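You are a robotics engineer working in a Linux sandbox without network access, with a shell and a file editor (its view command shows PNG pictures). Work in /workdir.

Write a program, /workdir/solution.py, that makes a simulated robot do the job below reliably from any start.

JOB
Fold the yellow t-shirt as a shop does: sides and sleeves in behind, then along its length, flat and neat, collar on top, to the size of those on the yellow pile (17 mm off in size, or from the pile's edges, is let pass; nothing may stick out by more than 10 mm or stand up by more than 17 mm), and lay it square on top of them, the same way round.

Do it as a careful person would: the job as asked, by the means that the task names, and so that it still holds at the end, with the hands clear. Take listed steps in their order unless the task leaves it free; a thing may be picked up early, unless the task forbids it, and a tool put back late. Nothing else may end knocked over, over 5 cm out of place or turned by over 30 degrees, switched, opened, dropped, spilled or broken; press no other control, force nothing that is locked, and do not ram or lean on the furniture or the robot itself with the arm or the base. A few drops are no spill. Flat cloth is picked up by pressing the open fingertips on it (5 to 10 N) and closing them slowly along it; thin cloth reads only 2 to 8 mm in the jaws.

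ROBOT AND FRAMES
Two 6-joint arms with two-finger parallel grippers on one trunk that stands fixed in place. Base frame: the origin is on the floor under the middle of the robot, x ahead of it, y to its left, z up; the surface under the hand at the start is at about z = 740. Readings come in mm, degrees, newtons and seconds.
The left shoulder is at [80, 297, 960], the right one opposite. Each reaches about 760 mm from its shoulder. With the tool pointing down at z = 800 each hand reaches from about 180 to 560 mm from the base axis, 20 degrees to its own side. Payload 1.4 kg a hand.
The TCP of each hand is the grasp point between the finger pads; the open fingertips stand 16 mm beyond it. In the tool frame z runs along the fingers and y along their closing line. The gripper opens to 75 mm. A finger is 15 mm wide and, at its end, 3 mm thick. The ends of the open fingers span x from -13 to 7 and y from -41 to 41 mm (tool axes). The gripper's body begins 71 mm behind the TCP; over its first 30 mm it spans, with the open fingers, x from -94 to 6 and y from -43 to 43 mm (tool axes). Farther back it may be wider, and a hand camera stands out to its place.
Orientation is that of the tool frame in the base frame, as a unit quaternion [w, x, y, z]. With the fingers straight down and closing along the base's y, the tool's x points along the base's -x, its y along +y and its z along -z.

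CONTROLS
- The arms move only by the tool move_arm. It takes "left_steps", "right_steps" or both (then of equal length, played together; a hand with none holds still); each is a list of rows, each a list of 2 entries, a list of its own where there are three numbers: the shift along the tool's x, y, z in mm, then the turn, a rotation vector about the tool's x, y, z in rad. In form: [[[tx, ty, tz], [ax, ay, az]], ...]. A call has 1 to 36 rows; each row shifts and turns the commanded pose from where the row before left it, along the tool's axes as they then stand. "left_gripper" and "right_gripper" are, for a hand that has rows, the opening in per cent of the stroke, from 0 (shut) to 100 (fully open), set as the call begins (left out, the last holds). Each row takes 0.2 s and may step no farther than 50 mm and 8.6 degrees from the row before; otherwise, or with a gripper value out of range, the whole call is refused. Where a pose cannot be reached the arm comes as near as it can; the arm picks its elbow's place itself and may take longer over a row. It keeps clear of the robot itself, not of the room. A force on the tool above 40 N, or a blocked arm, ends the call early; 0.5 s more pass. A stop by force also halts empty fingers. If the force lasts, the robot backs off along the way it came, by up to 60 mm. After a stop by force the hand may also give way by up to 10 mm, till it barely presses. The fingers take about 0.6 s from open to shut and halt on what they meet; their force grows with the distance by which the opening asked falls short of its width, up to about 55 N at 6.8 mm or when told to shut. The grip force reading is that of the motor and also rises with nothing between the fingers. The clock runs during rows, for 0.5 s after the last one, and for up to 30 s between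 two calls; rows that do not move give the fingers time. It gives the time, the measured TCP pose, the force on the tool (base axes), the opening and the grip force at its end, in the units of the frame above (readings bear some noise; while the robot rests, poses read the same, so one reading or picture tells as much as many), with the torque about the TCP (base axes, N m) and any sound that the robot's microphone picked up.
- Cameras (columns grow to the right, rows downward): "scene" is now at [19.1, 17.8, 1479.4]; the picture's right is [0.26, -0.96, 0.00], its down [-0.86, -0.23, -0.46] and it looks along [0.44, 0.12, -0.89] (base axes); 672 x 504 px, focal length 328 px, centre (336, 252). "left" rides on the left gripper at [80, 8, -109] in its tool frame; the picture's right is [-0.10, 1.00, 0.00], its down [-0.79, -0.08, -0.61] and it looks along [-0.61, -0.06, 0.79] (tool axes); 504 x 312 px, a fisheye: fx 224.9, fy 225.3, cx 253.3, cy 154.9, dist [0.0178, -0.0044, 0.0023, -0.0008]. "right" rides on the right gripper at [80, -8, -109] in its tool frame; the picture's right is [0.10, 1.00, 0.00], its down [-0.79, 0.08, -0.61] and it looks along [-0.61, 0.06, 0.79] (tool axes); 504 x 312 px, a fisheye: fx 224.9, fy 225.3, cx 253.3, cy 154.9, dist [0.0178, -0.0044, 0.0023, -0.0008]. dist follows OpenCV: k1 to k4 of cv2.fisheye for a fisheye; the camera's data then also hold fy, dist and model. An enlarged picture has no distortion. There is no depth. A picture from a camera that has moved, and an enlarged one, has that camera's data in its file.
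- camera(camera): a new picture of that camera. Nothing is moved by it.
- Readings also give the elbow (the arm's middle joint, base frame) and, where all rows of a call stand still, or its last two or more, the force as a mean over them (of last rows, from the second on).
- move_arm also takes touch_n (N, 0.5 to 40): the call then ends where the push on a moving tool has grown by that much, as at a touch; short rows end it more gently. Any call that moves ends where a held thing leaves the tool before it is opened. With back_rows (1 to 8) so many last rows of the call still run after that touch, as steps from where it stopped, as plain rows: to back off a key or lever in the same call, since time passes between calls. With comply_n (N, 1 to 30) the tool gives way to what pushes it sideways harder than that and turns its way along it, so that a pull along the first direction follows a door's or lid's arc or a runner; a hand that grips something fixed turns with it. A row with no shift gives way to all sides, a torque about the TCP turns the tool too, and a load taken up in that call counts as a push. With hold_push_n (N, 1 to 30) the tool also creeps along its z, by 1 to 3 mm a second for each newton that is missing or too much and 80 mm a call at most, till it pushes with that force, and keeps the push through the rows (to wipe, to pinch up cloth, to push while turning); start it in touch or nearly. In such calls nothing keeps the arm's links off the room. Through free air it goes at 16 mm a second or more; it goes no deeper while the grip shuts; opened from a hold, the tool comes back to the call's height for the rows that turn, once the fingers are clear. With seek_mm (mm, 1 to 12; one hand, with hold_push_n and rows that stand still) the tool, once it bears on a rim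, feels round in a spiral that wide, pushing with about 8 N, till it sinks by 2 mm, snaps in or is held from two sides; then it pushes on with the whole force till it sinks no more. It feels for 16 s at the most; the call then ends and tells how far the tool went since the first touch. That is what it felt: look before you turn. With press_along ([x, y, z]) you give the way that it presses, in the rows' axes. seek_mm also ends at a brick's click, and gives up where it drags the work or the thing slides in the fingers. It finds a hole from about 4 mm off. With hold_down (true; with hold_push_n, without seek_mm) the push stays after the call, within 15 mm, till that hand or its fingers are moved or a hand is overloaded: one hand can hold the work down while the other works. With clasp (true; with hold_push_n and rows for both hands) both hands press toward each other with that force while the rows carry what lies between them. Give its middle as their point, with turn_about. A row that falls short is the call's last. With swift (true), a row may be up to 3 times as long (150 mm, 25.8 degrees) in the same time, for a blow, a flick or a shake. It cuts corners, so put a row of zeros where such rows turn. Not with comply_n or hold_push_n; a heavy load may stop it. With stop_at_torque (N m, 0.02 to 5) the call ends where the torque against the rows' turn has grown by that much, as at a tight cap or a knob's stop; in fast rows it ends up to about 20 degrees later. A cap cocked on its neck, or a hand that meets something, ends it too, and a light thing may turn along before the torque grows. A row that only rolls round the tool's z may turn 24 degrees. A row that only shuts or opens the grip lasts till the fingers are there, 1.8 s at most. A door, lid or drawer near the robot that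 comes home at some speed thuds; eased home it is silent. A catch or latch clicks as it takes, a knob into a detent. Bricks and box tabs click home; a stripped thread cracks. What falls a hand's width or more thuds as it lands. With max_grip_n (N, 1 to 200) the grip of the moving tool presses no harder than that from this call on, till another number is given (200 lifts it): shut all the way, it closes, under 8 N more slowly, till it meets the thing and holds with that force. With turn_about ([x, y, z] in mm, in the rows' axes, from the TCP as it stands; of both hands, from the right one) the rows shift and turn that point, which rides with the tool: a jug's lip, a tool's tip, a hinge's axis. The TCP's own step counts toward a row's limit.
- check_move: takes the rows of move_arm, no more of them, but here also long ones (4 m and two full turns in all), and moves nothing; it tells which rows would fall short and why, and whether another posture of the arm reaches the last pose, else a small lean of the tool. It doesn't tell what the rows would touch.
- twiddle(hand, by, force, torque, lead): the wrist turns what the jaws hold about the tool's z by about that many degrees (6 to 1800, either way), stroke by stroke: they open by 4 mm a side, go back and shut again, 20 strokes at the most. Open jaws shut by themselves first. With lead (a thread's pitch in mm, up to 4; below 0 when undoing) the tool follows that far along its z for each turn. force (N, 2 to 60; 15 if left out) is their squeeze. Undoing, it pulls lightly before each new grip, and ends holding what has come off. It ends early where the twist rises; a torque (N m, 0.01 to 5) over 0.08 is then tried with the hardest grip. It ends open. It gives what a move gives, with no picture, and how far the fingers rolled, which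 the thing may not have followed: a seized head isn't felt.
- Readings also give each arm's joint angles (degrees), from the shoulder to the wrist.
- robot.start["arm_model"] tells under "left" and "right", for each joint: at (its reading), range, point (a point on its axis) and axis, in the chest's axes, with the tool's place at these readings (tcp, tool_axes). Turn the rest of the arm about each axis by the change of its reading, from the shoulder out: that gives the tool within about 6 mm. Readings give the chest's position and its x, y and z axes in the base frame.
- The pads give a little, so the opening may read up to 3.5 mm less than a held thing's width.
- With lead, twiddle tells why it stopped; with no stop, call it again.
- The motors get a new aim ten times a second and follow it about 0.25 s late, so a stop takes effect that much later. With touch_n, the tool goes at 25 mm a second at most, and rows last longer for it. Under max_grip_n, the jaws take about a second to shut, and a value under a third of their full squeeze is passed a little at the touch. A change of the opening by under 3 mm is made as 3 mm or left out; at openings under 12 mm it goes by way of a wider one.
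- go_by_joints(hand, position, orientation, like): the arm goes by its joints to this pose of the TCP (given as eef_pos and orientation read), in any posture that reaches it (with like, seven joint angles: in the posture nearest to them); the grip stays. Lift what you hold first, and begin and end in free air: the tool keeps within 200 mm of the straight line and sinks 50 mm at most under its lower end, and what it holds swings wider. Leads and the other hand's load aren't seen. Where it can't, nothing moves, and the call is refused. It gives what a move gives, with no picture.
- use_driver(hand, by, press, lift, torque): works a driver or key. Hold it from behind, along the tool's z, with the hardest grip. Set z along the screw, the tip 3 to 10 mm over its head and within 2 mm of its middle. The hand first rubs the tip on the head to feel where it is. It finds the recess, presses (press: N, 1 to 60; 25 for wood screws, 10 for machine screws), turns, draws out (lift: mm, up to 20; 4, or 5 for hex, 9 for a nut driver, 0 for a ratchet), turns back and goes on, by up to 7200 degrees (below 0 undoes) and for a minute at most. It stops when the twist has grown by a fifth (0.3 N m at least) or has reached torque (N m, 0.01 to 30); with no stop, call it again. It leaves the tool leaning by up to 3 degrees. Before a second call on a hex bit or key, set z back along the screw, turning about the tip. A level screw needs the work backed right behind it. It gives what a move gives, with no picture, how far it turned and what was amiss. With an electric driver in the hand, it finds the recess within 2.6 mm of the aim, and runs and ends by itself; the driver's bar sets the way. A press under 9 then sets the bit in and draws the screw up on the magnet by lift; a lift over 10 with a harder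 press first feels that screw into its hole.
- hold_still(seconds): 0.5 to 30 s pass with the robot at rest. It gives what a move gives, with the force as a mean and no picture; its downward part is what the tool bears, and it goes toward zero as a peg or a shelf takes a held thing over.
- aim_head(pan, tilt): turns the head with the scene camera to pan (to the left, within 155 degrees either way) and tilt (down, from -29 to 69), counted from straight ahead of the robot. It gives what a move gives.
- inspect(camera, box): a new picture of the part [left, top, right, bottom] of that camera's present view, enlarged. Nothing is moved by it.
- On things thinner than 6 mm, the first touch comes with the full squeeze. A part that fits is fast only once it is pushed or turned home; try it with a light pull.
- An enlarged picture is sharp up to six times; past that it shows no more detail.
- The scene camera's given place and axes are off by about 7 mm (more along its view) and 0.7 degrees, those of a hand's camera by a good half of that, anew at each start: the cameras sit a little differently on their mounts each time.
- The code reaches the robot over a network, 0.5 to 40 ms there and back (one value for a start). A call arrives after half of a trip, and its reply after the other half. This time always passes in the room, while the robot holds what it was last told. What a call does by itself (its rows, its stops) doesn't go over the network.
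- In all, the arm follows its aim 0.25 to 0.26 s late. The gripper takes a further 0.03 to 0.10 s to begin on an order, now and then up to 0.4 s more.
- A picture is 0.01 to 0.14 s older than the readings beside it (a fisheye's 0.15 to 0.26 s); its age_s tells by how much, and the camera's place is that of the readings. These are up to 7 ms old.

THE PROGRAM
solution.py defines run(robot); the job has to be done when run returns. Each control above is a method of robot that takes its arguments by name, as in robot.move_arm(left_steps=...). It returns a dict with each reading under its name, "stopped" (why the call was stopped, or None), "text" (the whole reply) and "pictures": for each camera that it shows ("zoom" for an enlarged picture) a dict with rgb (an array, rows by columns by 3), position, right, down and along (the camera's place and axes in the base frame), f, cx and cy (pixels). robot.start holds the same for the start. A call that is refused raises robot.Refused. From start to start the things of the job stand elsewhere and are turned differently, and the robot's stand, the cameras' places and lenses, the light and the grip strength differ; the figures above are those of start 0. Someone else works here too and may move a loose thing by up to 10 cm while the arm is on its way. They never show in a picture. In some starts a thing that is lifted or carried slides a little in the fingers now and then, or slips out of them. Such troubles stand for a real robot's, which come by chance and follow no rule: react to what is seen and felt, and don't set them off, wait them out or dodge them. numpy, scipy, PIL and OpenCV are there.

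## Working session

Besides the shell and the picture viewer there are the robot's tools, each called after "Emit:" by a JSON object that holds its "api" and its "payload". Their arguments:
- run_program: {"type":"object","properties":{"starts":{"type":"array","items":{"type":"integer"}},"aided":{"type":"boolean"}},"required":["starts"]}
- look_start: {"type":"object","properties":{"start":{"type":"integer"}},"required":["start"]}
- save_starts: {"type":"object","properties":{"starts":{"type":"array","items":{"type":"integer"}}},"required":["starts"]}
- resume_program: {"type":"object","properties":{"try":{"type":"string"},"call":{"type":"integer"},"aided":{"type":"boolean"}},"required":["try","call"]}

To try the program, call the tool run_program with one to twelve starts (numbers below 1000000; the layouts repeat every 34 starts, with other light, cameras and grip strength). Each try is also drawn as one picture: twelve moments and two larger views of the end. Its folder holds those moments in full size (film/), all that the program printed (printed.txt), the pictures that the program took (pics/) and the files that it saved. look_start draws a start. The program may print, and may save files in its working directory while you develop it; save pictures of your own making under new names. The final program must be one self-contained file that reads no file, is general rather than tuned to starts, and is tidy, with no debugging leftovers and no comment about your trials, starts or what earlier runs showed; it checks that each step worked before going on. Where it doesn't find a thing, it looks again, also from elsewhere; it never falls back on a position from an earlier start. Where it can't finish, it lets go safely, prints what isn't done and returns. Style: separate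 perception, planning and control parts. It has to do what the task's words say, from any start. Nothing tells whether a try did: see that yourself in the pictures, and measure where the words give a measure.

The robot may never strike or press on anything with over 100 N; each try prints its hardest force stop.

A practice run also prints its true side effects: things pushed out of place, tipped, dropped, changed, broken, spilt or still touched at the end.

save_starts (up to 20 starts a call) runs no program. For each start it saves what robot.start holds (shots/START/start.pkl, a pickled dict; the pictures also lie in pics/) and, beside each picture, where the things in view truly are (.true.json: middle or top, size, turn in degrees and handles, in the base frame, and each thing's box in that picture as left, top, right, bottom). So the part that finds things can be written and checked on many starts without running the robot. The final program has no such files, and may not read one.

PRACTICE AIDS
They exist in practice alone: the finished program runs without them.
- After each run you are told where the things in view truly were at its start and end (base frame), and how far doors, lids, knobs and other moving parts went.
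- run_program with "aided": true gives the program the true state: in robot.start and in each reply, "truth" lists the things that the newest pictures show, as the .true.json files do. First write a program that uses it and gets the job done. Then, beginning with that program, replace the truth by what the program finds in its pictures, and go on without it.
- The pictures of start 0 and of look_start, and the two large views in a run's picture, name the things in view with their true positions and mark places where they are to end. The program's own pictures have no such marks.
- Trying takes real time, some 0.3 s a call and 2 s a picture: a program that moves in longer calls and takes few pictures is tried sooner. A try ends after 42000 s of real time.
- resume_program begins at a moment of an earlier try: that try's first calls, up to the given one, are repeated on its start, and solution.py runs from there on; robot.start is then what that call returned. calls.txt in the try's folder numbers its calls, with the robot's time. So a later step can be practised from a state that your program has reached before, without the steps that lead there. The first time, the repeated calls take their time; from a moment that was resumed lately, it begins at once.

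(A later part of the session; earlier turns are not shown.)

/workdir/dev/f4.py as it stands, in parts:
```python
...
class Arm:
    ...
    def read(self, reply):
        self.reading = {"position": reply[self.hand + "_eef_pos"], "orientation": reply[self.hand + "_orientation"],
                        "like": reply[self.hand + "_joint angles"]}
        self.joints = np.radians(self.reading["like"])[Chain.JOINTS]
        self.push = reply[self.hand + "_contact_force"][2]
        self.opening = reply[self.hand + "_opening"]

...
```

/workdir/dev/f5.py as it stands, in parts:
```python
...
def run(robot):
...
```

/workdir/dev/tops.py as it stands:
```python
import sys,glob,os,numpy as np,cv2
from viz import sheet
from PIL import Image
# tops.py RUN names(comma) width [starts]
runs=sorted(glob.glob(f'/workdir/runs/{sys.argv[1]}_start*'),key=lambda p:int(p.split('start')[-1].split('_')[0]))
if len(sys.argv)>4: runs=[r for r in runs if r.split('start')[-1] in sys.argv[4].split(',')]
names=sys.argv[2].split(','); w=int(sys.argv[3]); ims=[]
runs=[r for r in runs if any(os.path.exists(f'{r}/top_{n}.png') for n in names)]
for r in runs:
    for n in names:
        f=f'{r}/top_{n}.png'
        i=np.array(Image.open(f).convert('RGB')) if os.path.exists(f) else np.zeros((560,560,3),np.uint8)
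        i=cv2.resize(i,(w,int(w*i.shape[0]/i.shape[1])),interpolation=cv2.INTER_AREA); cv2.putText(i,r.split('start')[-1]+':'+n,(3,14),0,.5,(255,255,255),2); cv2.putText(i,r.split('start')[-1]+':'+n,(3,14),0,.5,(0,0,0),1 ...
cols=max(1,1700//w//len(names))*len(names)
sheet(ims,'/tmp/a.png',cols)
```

View /tmp/b.png

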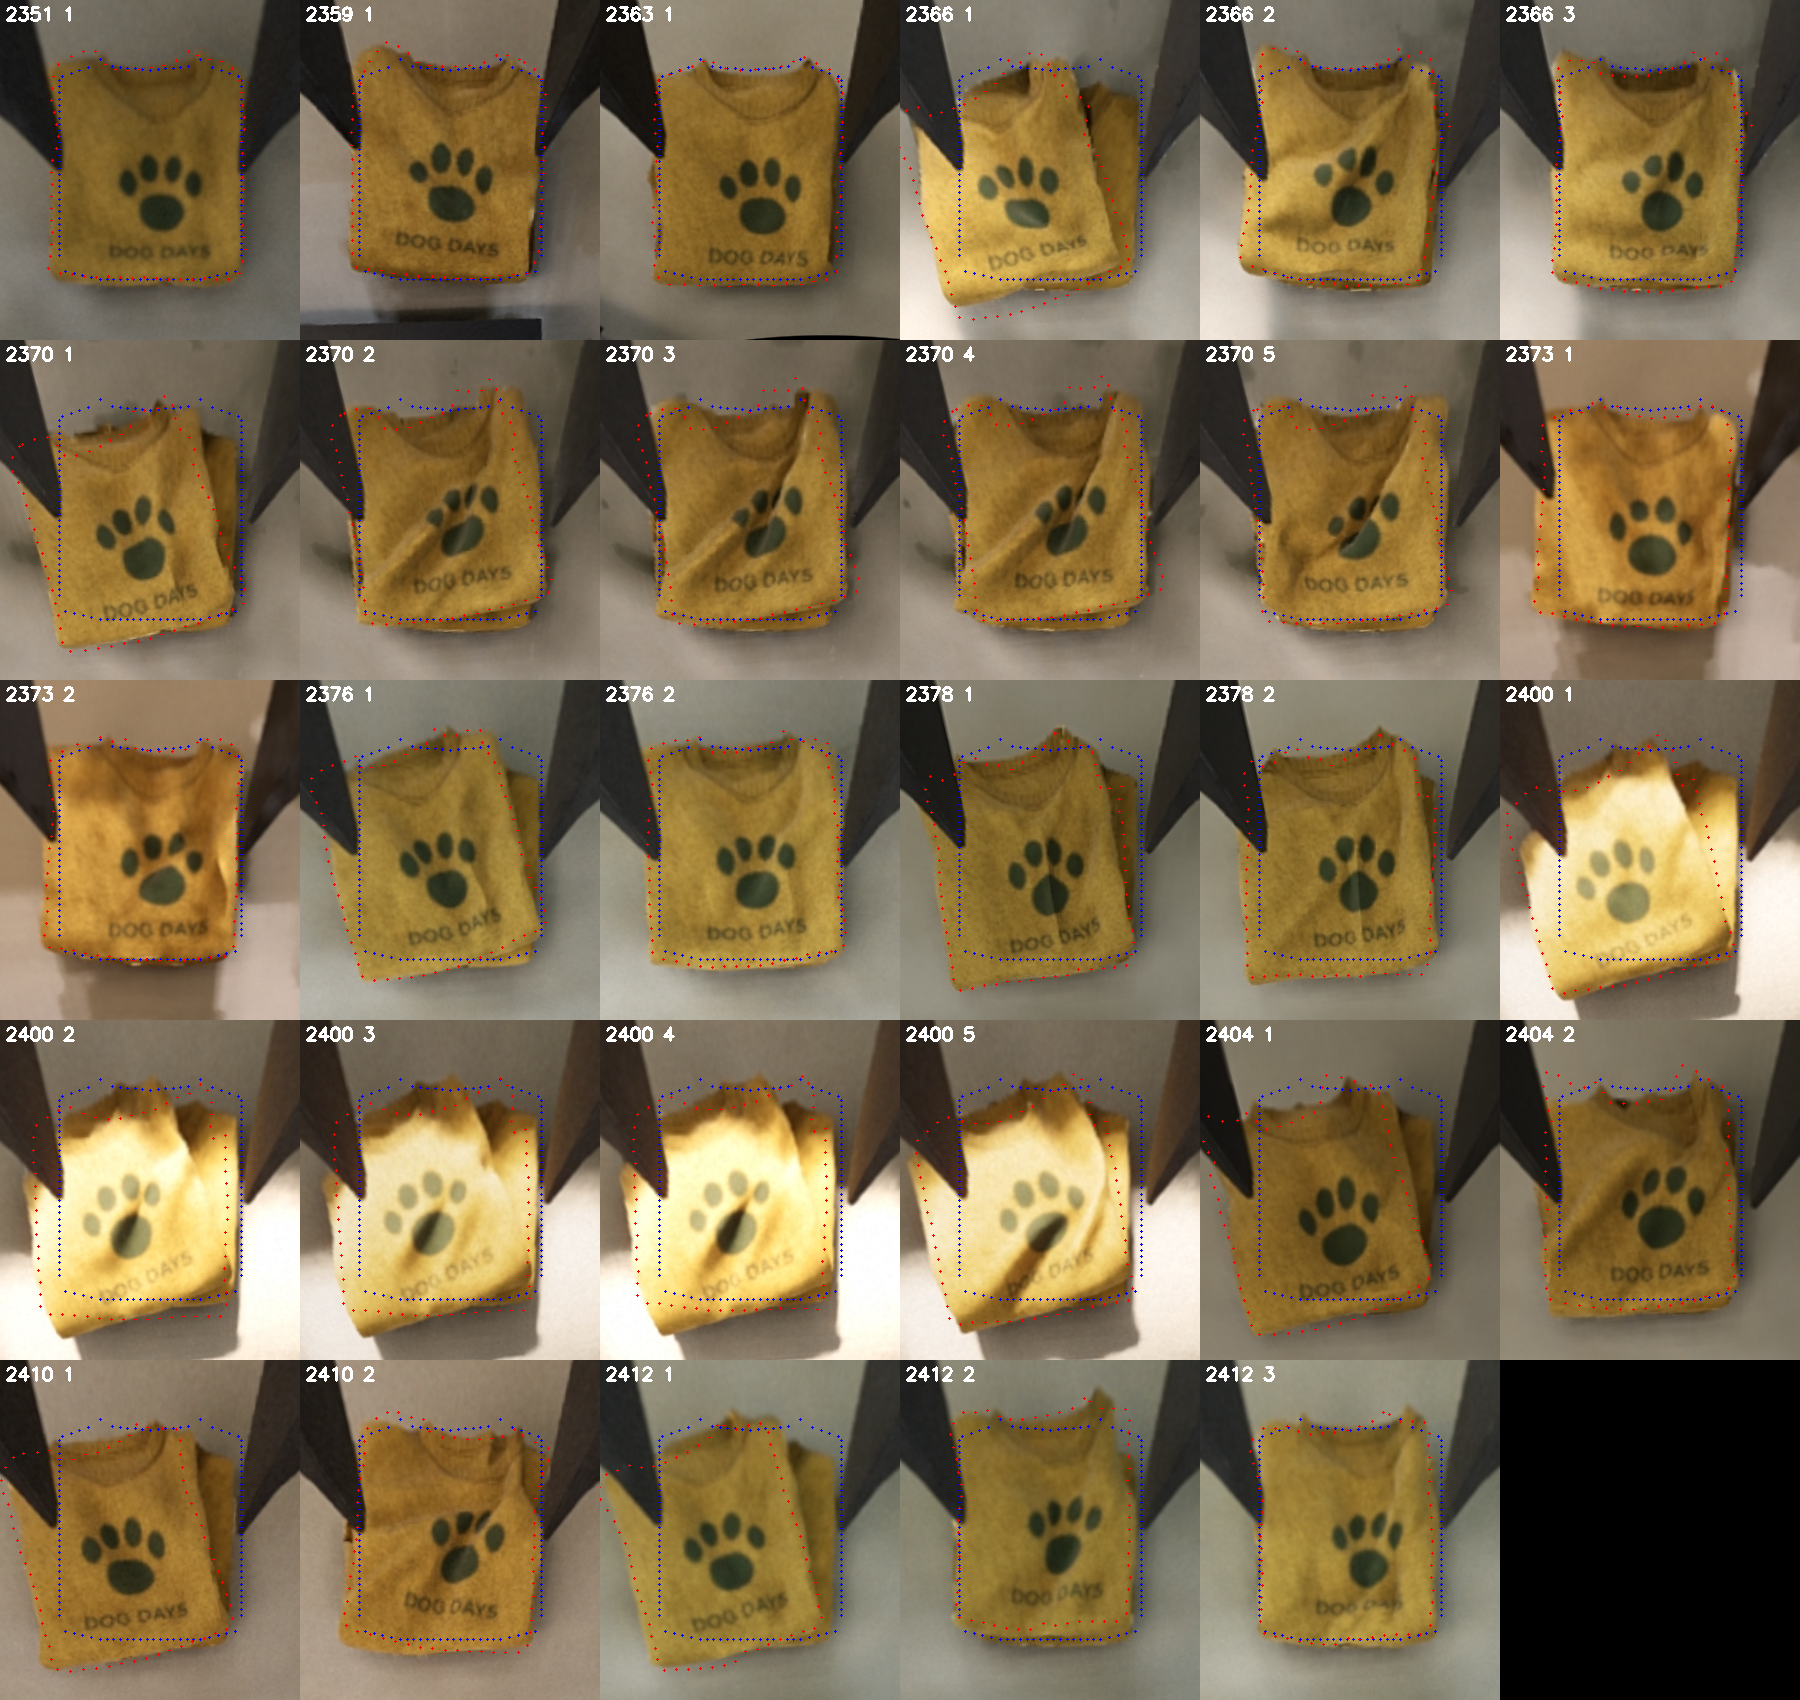

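View /tmp/a.png

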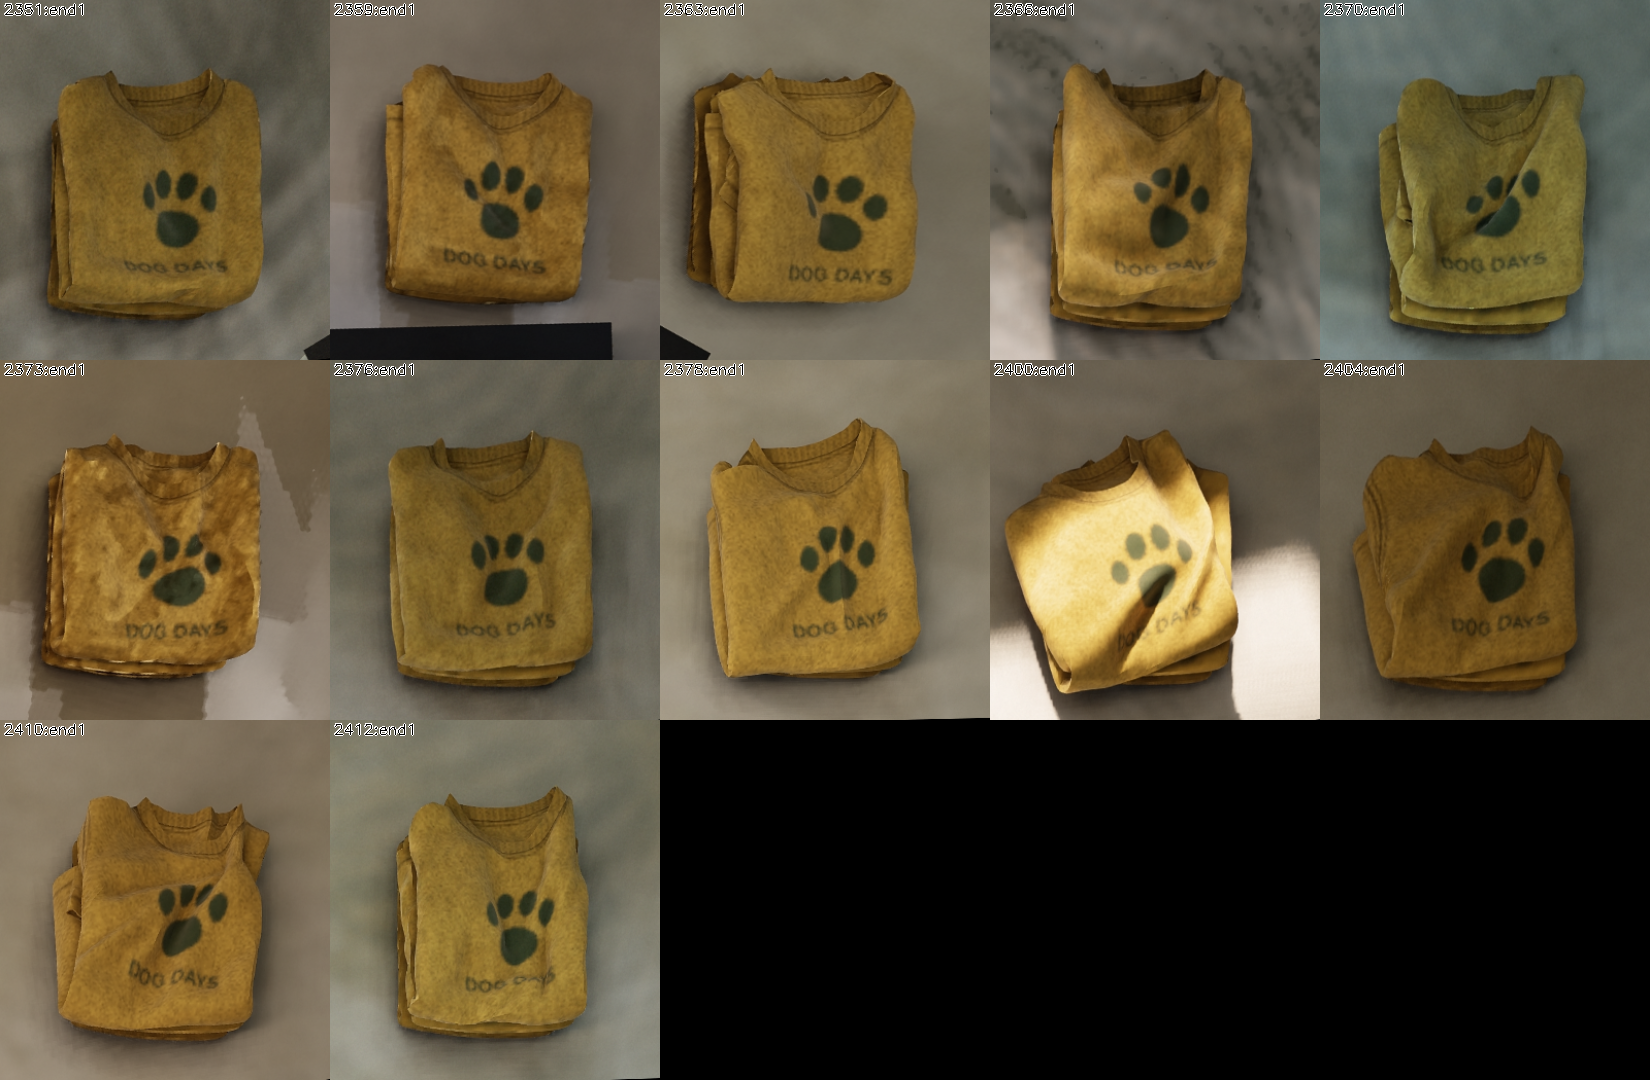

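```bash
cd /workdir/dev; python3 tops.py 035 flap1,strip1,packet1 300; for r in 033 034 035; do for d in /workdir/runs/${r}_*; do echo -n "${d##*/} "; grep -E "ridges|far edge|^folded on both" $d/log.txt | sed -e 's/.*ridges/ridges/' -e 's/folded on both sides: .* left/ left/' | cut -c1-200 | awk '/far edge/{if(!f++)printf "%s | ",$0; next} {printf "%s | ",$0}' | sed -e 's/  */ /g' -e 's/right \[[^]]*\]//' -e 's/\(width [0-9]*\).*/\1/'; echo; done; done
```

```text
033_start2244  far edge moved [ -7. -6. -6. -7. -10. -9. -10. -10. -13. -12.] | left [88. 93. 93. 93. 92. 91. 91. 90. 87.]  end 426 width 182
033_start2246  far edge moved [-7. -5. -6. -4. -2. -2. -1. -1. 0. 0.] | left [94. 92. 95. 96. 96. 93. 94. 93. 94.]  end 426 width 188
033_start2259  far edge moved [-17. -19. -20. -20. -20. -20. -20. -19.] | left [88. 90. 89. 88. 88. 88. 88. 88. 90.]  end 440 width 177
033_start2264  far edge moved [-7. -5. -5. -4. -6. -4. -4. -4. -9. -9.] | left [93. 96. 97. 95. 94. 93. 92. 90. 94.]  end 427 width 188
033_start2265  far edge moved [-15. -13. -13. -11. -9. -10. -9. -10. -10.] | left [85. 79. 84. 86. 89. 91. 92. 91. 90.]  end 428 width 178
033_start2268  far edge moved [-12. -12. -12. -12. -11. -12. -12. -12. -12. -13.] | left [90. 89. 90. 90. 91. 90. 91. 91. 93.]  end 433 width 181
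033_start2269  far edge moved [ -7. -8. -9. -8. -7. -8. -10. -11. -12. -14.] | left [82. 83. 85. 85. 85. 87. 85. 85. 87.]  end 425 width 169
033_start2273  far edge moved [ 0. 0. -1. -2. -4. -6. -6. -8.] | left [88. 84. 87. 89. 90. 90. 89. 87. 86.]  end 435 width 175
033_start2274  far edge moved [-20. -17. -15. -13. -11. -9. -6. -3. -2. -4.] | left [86. 88. 91. 92. 91. 88. 89. 88. 87.]  end 428 width 179
033_start2275  far edge moved [-11. -10. -9. -7. -5. -6. -6. -6. -6.] | left [94. 92. 94. 94. 93. 93. 92. 91. 93.]  end 438 width 186
033_start2276  far edge moved [-1. 0. -1. 0. 0. -1. -2. -2. -2. -3.] | left [84. 86. 89. 91. 92. 91. 91. 92. 96.]  end 432 width 181
033_start2277  far edge moved [ -7. -6. -7. -7. -8. -8. -10. -11. -12.] | left [93. 91. 91. 92. 91. 89. 89. 88. 88.]  end 436 width 180
034_start2279 ridges 12 R 129 | far edge moved [-6. -3. -2. -1. 0. -1. -1. -1.] | left [86. 90. 90. 89. 90. 89. 89. 89. 89.]  end 430 width 178
034_start2283 ridges 25 R 114 | far edge moved [-14. -12. -8. -8. -7. -5. -5. -5. -4. -3.] | left [83. 86. 87. 89. 88. 87. 86. 87. 88.]  end 434 width 174
034_start2289 ridges 13 R 128 | far edge moved [-3. -3. -4. -3. -4. -5. -4. -5. -5. -6.] | left [92. 93. 91. 91. 89. 87. 84. 84. 87.]  end 430 width 177
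034_start2293 ridges 3 R 138 | far edge moved [-15. -12. -13. -12. -11. -12. -12. -10. -11. -10.] | left [89. 89. 91. 90. 89. 90. 89. 89. 89.]  end 435 width 180
034_start2298 ridges 22 R 119 | far edge moved [-8. -6. -5. -3. -1. -1. -1. -2. -2. -4.] | left [87. 84. 87. 88. 88. 88. 89. 90. 89.]  end 428 width 177
034_start2302 ridges 10 R 131 | far edge moved [ -4. -4. -6. -7. -9. -11. -11. -12. -9. -11.] | left [86. 86. 89. 89. 87. 86. 86. 85. 83.]  end 432 width 173
034_start2308 ridges 10 R 131 | far edge moved [-13. -9. -9. -7. -4. -3. -2. -1. -2. -3.] | left [81. 84. 86. 89. 90. 91. 91. 90. 90.]  end 438 width 179
034_start2310 ridges 2 R 139 | far edge moved [ -9. -10. -9. -9. -7. -6. -6. -6. -7. -5.] | left [83. 85. 89. 91. 91. 91. 90. 88. 87.]  end 430 width 178
034_start2332 ridges 0 R 144 | far edge moved [-14. -12. -13. -10. -10. -8. -8. -6. -6. -7.] | left [85. 87. 90. 92. 92. 91. 88. 87. 86.]  end 431 width 179
034_start2336 ridges 12 R 129 | far edge moved [ -7. -7. -6. -5. -3. -4. -7. -9. -14. -16.] | left [92. 94. 94. 93. 92. 91. 90. 89. 88.]  end 422 width 183
034_start2342 ridges 25 R 114 | far edge moved [-17. -15. -13. -10. -7. -4. -3. -3. -5. -8.] | left [87. 86. 86. 87. 86. 87. 86. 86. 90.]  end 429 width 174
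034_start2344 ridges 3 R 138 | far edge moved [ -5. -8. -8. -9. -7. -9. -8. -11. -11. -13.] | left [84. 84. 90. 92. 93. 93. 92. 91. 90.]  end 430 width 182
035_start2351 ridges 15 R 126 | far edge moved [-7. -5. -4. -3. -2. -1. -1. 0. -1. -2.] | left [89. 90. 91. 91. 90. 91. 90. 90. 90.]  end 433 width 180
035_start2359 ridges 0 R 147 | far edge moved [-15. -14. -15. -15. -13. -15. -14. -15. -14. -16.] | left [93. 86. 88. 91. 91. 90. 90. 88. 88.]  end 439 width 179
035_start2363 ridges 13 R 128 | far edge moved [-15. -10. -7. -7. -5. -3. -1. -4. -12. -12.] | left [82. 87. 90. 89. 87. 85. 87. 87. 90.]  end 444 width 174
035_start2366 ridges 0 R 142 | far edge moved [-12. -11. -12. -11. -10. -11. -11. -9. -10. -12.] | left [90. 88. 90. 91. 91. 89. 89. 87. 85.]  end 441 width 178
035_start2370 ridges 3 R 138 | far edge moved [-14. -14. -13. -10. -9. -10. -10. -9. -9. -10.] | left [85. 84. 87. 87. 88. 90. 88. 87. 86.]  end 428 width 174
035_start2373 ridges 10 R 131 | far edge moved [-11. -10. -10. -9. -8. -9. -7. -7. -8. -11.] | left [88. 87. 90. 90. 89. 88. 88. 89. 89.]  end 437 width 176
035_start2376 ridges 16 R 125 | far edge moved [-1. -1. -2. -1. 0. 0. -1. -1. -2. -5.] | left [94. 95. 96. 95. 95. 94. 92. 91. 92.]  end 428 width 188
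035_start2378 ridges 25 R 115 | far edge moved [ -4. -6. -7. -9. -10. -9. -10. -8. -11. -12.] | left [99. 93. 90. 88. 86. 83. 85. 88. 92.]  end 428 width 176
035_start2400 ridges 8 R 133 | far edge moved [-13. -10. -10. -6. -4. -3. -5. -6.] | left [86. 89. 90. 89. 90. 89. 87. 85. 82.]  end 435 width 176
035_start2404 ridges 1 R 140 | far edge moved [-12. -10. -8. -9. -11. -9. -11. -10. -11. -13.] | left [86. 86. 89. 89. 91. 91. 93. 92. 91.]  end 433 width 181
035_start2410 ridges 19 R 122 | far edge moved [ -8. -7. -6. -4. -2. -1. 0. 0. -11. -11.] | left [91. 89. 88. 86. 88. 87. 87. 89. 93.]  end 437 width 176
035_start2412 ridges 25 R 115 | far edge moved [-3. -1. -1. 0. -1. -2. -1. -2. -3. -4.] | left [75. 77. 82. 82. 83. 81. 84. 85. 88.]  end 422 width 165
```

View /tmp/a.png

```text
read_image /tmp/a.png failed: ret.returncode=1, ret.stderr=b'convert: the picture is 900x6000 pixels; each side may be at most 4096\n'
```

```bash
cd /workdir/dev; cat ends.py; cat lib.py | head -40; cat > t70.py <<'E'
import glob,re,subprocess
for r in ('030','031','032','033','034','035'):
    out=subprocess.run(['python3','ends.py',r],capture_output=True,text=True).stdout
    for blk in out.split('== ')[1:]:
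        name=blk.split('\n')[0].strip(); tops=[l.strip() for l in blk.split('\n') if l.strip().startswith('top')]
        L=open(f'/workdir/runs/{name}/log.txt').read()
        nud=re.findall(r'NUDGE (.*?)\n(.*?)SURVEY',L,re.S)
        for i,(n,body) in enumerate(nud):
            if i+1<len(tops):
                land=re.findall(r"landed .*?\]\), ([\d.]+),",body)
                print(name,re.sub(r'\s+',' ',n.replace('array',''))[:62],land); print('     ',tops[i][:125]); print('     ',tops[i+1][:125])
E
python3 t70.py | grep -A2 "side 1"
```

```text
import sys,glob,re,ast,numpy as np
# ends.py RUN : truth in the frame of the top slab at each survey
np.set_printoptions(precision=0,suppress=True,linewidth=200)
def rot(a): a=np.radians(a); return np.array([[np.cos(a),np.sin(a)],[-np.sin(a),np.cos(a)]])
for d in sorted(glob.glob(f'/workdir/runs/{sys.argv[1]}_start*'),key=lambda p:int(p.split('start')[-1])):
    print('==',d.split('/')[-1]); top=top0=None; T=None
    for l in open(d+'/log.txt'):
        m=re.match(r'\s+SLAB top (.*)',l)
        if m: top=ast.literal_eval(m.group(1)); top0=top0 or top
        m=re.match(r'\s+TRUTH top (\d+) centre (\[.*?\]) corners (\[\[.*?\]\]) neck (\[.*?\]|None)',l)
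        if m: T=[ast.literal_eval(x) for x in m.groups()]
        if l.startswith('folded:') and T: print('   table top',T[0]-740,'mid',T[1][2]-740, re.search(r'end \d+ width \d+',l).group(0))
        if l.startswith('SURVEY') and T:
            loc=lambda p:(np.array(p)[...,:2]-top[0][:2])@rot(top[1]).T
            c=loc(T[2]); z=np.array(T[2])[:,2]; o=np.argsort(np.arctan2(c[:,1],c[:,0])); c=c[o]; z=z[o]
            s=re.findall(r'-?[\d.]+',l)[:3]
            print('   top',T[0]-782,'mid',T[1][2]-782,'c',loc(T[1]),'corners',' '.join(f'({a:.0f},{b:.0f},{k-782})' for (a,b),k in zip(c,z)),'neck',loc(T[3]),T[3][2]-782,'| survey',[round(float(x)) for x in s],'slab',((np.array(top[0])-top0[0])[:2]@rot(top0[1]).T),top[1]-top0[1])
import sys,os,glob,json,re,pickle
os.makedirs('/tmp/work',exist_ok=True); os.chdir('/tmp/work'); open('log.txt','w')
for _f in ('f1','f2','f3','f4','f5','dbg2'): exec(compile(open(f'/workdir/dev/{_f}.py').read(),_f+'.py','exec'))
sys.path.insert(0,'/workdir/dev')
from viz import sheet, load
def cam(f): return Camera(load(f))
def camd(d):
    c=Camera.__new__(Camera); c.__dict__.update(d); return c
def runs(run): return sorted(glob.glob(f'/workdir/runs/{run}_start*'),key=lambda p:int(p.split('start')[-1].split('_')[0]))
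piles={11:(409,-442,-17),24:(532,-420,-20)}
for _s in range(34):
    _t=[x for x in json.load(open(f'/workdir/shots/{_s}/pics/000_scene.true.json'))['things'] if 'folded' in x['name']]
    if _t: _t=max(_t,key=lambda x:x['centre'][2]); piles[_s]=(*_t['centre'][:2],_t['yaw']+90)
030_start1118 side 1 at [50. 76.2] by (([-9.3, 9. ]), 0.0) ['6.6']
      top 41 mid 12 c [-4. 10.] corners (-98,-80,14) (111,-86,-5) (100,103,12) (-108,95,12) neck [118.  12.] 0 | survey [11, -1, -1
      top 38 mid 12 c [-12.  14.] corners (-92,-86,25) (114,-75,2) (83,114,7) (-118,91,11) neck [111.  22.] 1 | survey [4, 8, 4] sl
--
030_start1154 side 1 at [170. 91.1] by (([-0., 38.]), 17.13501906063118) ['4.6']
      top 38 mid 11 c [  2. -24.] corners (-111,-93,20) (75,-132,-41) (113,51,15) (-73,85,5) neck [110. -75.] -6 | survey [6, -23, 
      top 37 mid 11 c [12. -7.] corners (-99,-92,13) (129,-97,-22) (98,107,11) (-74,85,2) neck [124. -12.] -20 | survey [12, -7, -8
030_start1154 side 1 at [170. 91.1] by (([ 0., 20.]), 7.788645027559625) ['4.2', '9.1']
      top 37 mid 11 c [12. -7.] corners (-99,-92,13) (129,-97,-22) (98,107,11) (-74,85,2) neck [124. -12.] -20 | survey [12, -7, -8
      top 38 mid 9 c [16.  3.] corners (-81,-95,10) (147,-62,-23) (111,106,-10) (-79,78,10) neck [123.  20.] -29 | survey [17, 2, 1
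--
030_start1170 side 1 at [170. 94.2] by (([ 0., 11.]), 3.115458011023861) ['5.0']
      top 29 mid 6 c [-7. 35.] corners (-107,-78,16) (108,-77,2) (101,118,6) (-90,141,-13) neck [128.   9.] -10 | survey [7, -1, -3
      top 33 mid 4 c [-5. 39.] corners (-104,-76,21) (112,-67,5) (94,132,-4) (-86,145,-11) neck [131.  27.] -13 | survey [11, 8, 1]
030_start1231 side 1 at [170. 71.1] by (([ 0., 16.]), 5.711673020210384) ['6.7']
      top 37 mid 12 c [-12.   2.] corners (-104,-89,25) (125,-84,-4) (108,90,7) (-120,83,16) neck [122.  13.] -6 | survey [1, -1, 0
      top 38 mid 12 c [-11.  10.] corners (-102,-88,12) (131,-66,-7) (98,109,-4) (-119,89,14) neck [121.  35.] -5 | survey [2, 15, 
--
030_start1258 side 1 at [50. 85.2] by (([-4.7, 14.2]), -3.5741684189243585) ['5.5']
      top 41 mid 13 c [-7. -4.] corners (-98,-85,18) (86,-111,-5) (110,61,7) (-96,79,9) neck [111. -37.] 1 | survey [10, -2, 4] sla
      top 40 mid 13 c [-11.   2.] corners (-105,-78,15) (86,-109,-1) (106,64,10) (-99,93,12) neck [107. -33.] 2 | survey [6, 2, 0] 
030_start1309 side 1 at [50. 87.2] by (([-15.1, 14.6]), 0.0) ['6.5']
      top 37 mid 12 c [-7. -2.] corners (-96,-104,23) (116,-82,0) (98,95,14) (-106,86,10) neck [119.  -3.] -2 | survey [12, -10, 1]
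      top 37 mid 11 c [-14.   3.] corners (-99,-101,23) (115,-69,9) (81,108,11) (-117,78,18) neck [109.  10.] 1 | survey [3, -3, 3]
030_start1309 side 1 at [50. 87.2] by (([ 0., 11.]), -3.330317184197895) ['6.5']
      top 37 mid 11 c [-14.   3.] corners (-99,-101,23) (115,-69,9) (81,108,11) (-117,78,18) neck [109.  10.] 1 | survey [3, -3, 3]
      top 37 mid 11 c [-17.   7.] corners (-103,-94,24) (112,-65,10) (80,110,9) (-119,83,18) neck [107.  12.] 1 | survey [0, 3, 1] 
--
030_start1376 side 1 at [50. 82.2] by (([-14.4, 19.2]), -2.343296573003613) ['4.5']
      top 38 mid 14 c [ -0. -10.] corners (-85,-102,16) (101,-96,2) (99,93,5) (-102,57,19) neck [107. -13.] 3 | survey [16, -12, 2]
      top 36 mid 13 c [-12.   3.] corners (-94,-97,17) (97,-77,6) (83,106,-1) (-115,74,20) neck [94.  6.] 4 | survey [3, 4, 4] slab
--
030_start1413 side 1 at [170. 96.2] by (([ 4.5, 14.3]), 3.3238487137647326) ['3.4', '3.4', '8.7']
      top 35 mid 7 c [-5. 38.] corners (-105,-93,0) (139,-54,9) (97,128,-16) (-106,116,14) neck [131.  45.] -15 | survey [-10, -4, 
      top 34 mid 4 c [-3. 49.] corners (-99,-88,12) (138,-36,-4) (112,123,-28) (-103,127,2) neck [119.  65.] -18 | survey [-2, 20, 
--
031_start1430 side 1 at [170. 79.1] by (([13.2, 13.7]), 0.0) ['8.6']
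      top 41 mid 12 c [-26.   5.] corners (-126,-84,28) (73,-105,0) (83,85,23) (-124,92,14) neck [ 93. -19.] 1 | survey [-20, -1, -
      top 47 mid 12 c [-19.  12.] corners (-127,-71,29) (71,-106,-2) (92,84,39) (-110,108,10) neck [ 97. -11.] 1 | survey [-11, 11,
--
031_start1430 side 1 at [170. 79.1] by (([ 0., 14.]), 4.673187016535792) ['8.8']
      top 38 mid 12 c [-13.  -1.] corners (-118,-84,24) (86,-107,2) (89,82,19) (-104,95,25) neck [103. -34.] 1 | survey [-3, -5, -5
      top 33 mid 11 c [-9.  7.] corners (-115,-81,14) (88,-103,-2) (94,103,17) (-104,99,20) neck [109. -16.] 1 | survey [-2, 8, -2]
--
031_start1676 side 1 at [50. 76.1] by (([-0., 20.]), -8.325792960494766) ['3.7', '5.9']
      top 45 mid 13 c [-17.  -2.] corners (-100,-98,23) (90,-94,8) (79,94,29) (-120,62,10) neck [ 97. -12.] 1 | survey [-5, -2, 9] 
      top 41 mid 12 c [-20.   9.] corners (-116,-79,21) (84,-94,3) (78,104,19) (-113,82,24) neck [93. -6.] 1 | survey [-8, 5, 3] sl
--
032_start1980 side 1 at [50. 88.1] by (([ 0., 14.]), -4.995475776296871) ['5.5']
      top 37 mid 11 c [-13.   6.] corners (-110,-84,22) (92,-94,3) (94,101,23) (-114,96,8) neck [106.  -5.] 1 | survey [-5, 0, 5] s
      top 36 mid 10 c [-15.  13.] corners (-115,-72,24) (85,-95,-2) (93,107,16) (-113,102,10) neck [104.  -2.] 1 | survey [-9, 10, 
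--
032_start2089 side 1 at [50. 83.1] by (([-40.2, 38.9]), 0.0) ['6.5']
      top 38 mid 10 c [ -1. -11.] corners (-107,-93,18) (95,-113,-21) (76,105,-2) (-87,87,12) neck [113. -53.] 1 | survey [39, -35,
      top 42 mid 11 c [-34.  25.] corners (-126,-73,21) (68,-83,7) (69,106,26) (-125,109,2) neck [81. 13.] 1 | survey [-27, 21, -5]
--
033_start2275 side 1 at [90. 83.1] by (([-3.1, 21.8]), -2.0357270860617405) ['6.1']
      top 39 mid 13 c [-10.  -9.] corners (-109,-100,21) (97,-106,-2) (98,69,29) (-101,80,16) neck [109. -10.] 1 | survey [2, -16, 
      top 39 mid 12 c [-12.  -3.] corners (-114,-94,21) (98,-99,2) (92,81,27) (-105,86,27) neck [103.  -0.] 1 | survey [-1, -12, -3
033_start2275 side 1 at [145. 80.1] by (([ 1.6, 15.9]), 2.6401033352522347) ['6.4']
      top 39 mid 12 c [-12.  -3.] corners (-114,-94,21) (98,-99,2) (92,81,27) (-105,86,27) neck [103.  -0.] 1 | survey [-1, -12, -3
      top 41 mid 12 c [-13.   2.] corners (-111,-93,22) (100,-90,-2) (85,90,32) (-109,87,24) neck [102.  14.] 1 | survey [-1, -5, 1
--
034_start2342 side 1 at [170. 78.1] by (([-3.9, 31.8]), 14.019561049607347) ['3.2', '4.5']
      top 38 mid 11 c [-26.  16.] corners (-94,-93,15) (97,-62,7) (52,114,5) (-137,87,6) neck [94. 16.] 1 | survey [-11, -22, -21] 
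      top 36 mid 8 c [-23.  32.] corners (-80,-87,17) (121,-16,9) (10,139,-40) (-146,85,10) neck [100.  63.] 6 | survey [2, 19, 2] 
--
035_start2370 side 1 at [50. 75.1] by (([ 0.3, 11. ]), -3.330317184197895) ['6.0']
      top 44 mid 13 c [-5.  1.] corners (-89,-90,5) (116,-85,9) (70,105,-2) (-104,86,32) neck [108. -12.] 1 | survey [4, -1, 13] sl
      top 47 mid 13 c [-7.  5.] corners (-94,-87,6) (108,-91,16) (69,107,-3) (-100,82,26) neck [107. -10.] 1 | survey [-2, 4, 8] sl
```

```bash
cd /workdir; ls runs/035_start2370 | head -40; ls runs/035_start2370/pics | tail -12; sed -n '1,4p;150,175p' runs/035_start2370/calls.txt | cut -c1-260; ls -la --time-style=full-iso runs/035_start23{51,70}/log.txt; grep -h "real=" runs/035_start2370/log.txt | tail -12 | cut -c1-80; ls runs | grep -v _start | head; ls runs | grep -i resum | head
```

```text
bare1.pkl
calls.txt
film
film.png
log.txt
pics
printed.txt
solution.py
survey1.pkl
survey2.pkl
survey3.pkl
survey4.pkl
survey5.pkl
top_bare1.png
top_end1.png
top_flap1.png
top_follow1.png
top_follow2.png
top_follow3.png
top_follow4.png
top_open1.png
top_open2.png
top_packet1.png
top_packet2.png
top_strip1.png
top_survey1.png
top_survey2.png
top_survey3.png
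top_survey4.png
top_survey5.png
219_right.json
219_right.png
226_zoom.json
226_zoom.png
228_zoom.json
228_zoom.png
233_right.json
233_right.png
237_zoom.json
237_zoom.png
242_zoom.json
242_zoom.png
1 2.3 s move_arm
2 4.6 s move_arm
3 5.3 s go_by_joints
4 6.0 s go_by_joints
150 212.1 s move_arm
151 212.1 s camera
152 215.0 s move_arm
153 216.3 s move_arm
154 217.6 s move_arm
155 218.4 s move_arm
156 218.4 s inspect
157 220.4 s move_arm
158 220.4 s inspect
159 221.9 s move_arm
160 222.8 s move_arm
161 224.7 s move_arm
162 227.1 s move_arm
163 227.1 s camera
164 230.4 s move_arm
165 231.5 s move_arm
166 232.8 s move_arm
167 233.7 s move_arm
168 233.7 s inspect
169 235.6 s move_arm
170 235.6 s inspect
171 237.0 s move_arm
172 242.5 s move_arm
173 244.4 s move_arm
174 246.8 s move_arm
175 246.8 s camera
-rw-r--r-- 1 agent agent 11381 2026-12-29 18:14:09.824156544 +0000 runs/035_start2351/log.txt
-rw-r--r-- 1 agent agent 13326 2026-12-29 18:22:19.228134566 +0000 runs/035_start2370/log.txt
[left 125] t=203.2 real=3826 gap=526
[left 90] t=204.7 real=3903 gap=528
[left 14] t=206.5 real=3977 gap=529
[laid] t=207.3 real=4020 gap=529
[press 2 []] t=218.4 real=4195 gap=526
[laid] t=221.9 real=4350 gap=527
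[press 2 []] t=233.7 real=4502 gap=527
[laid] t=237.0 real=4619 gap=527
[press 2 []] t=253.2 real=4825 gap=527
[laid] t=256.5 real=4924 gap=527
[press 7 []] t=268.9 real=5057 gap=520
[laid] t=271.9 real=5147 gap=519
```

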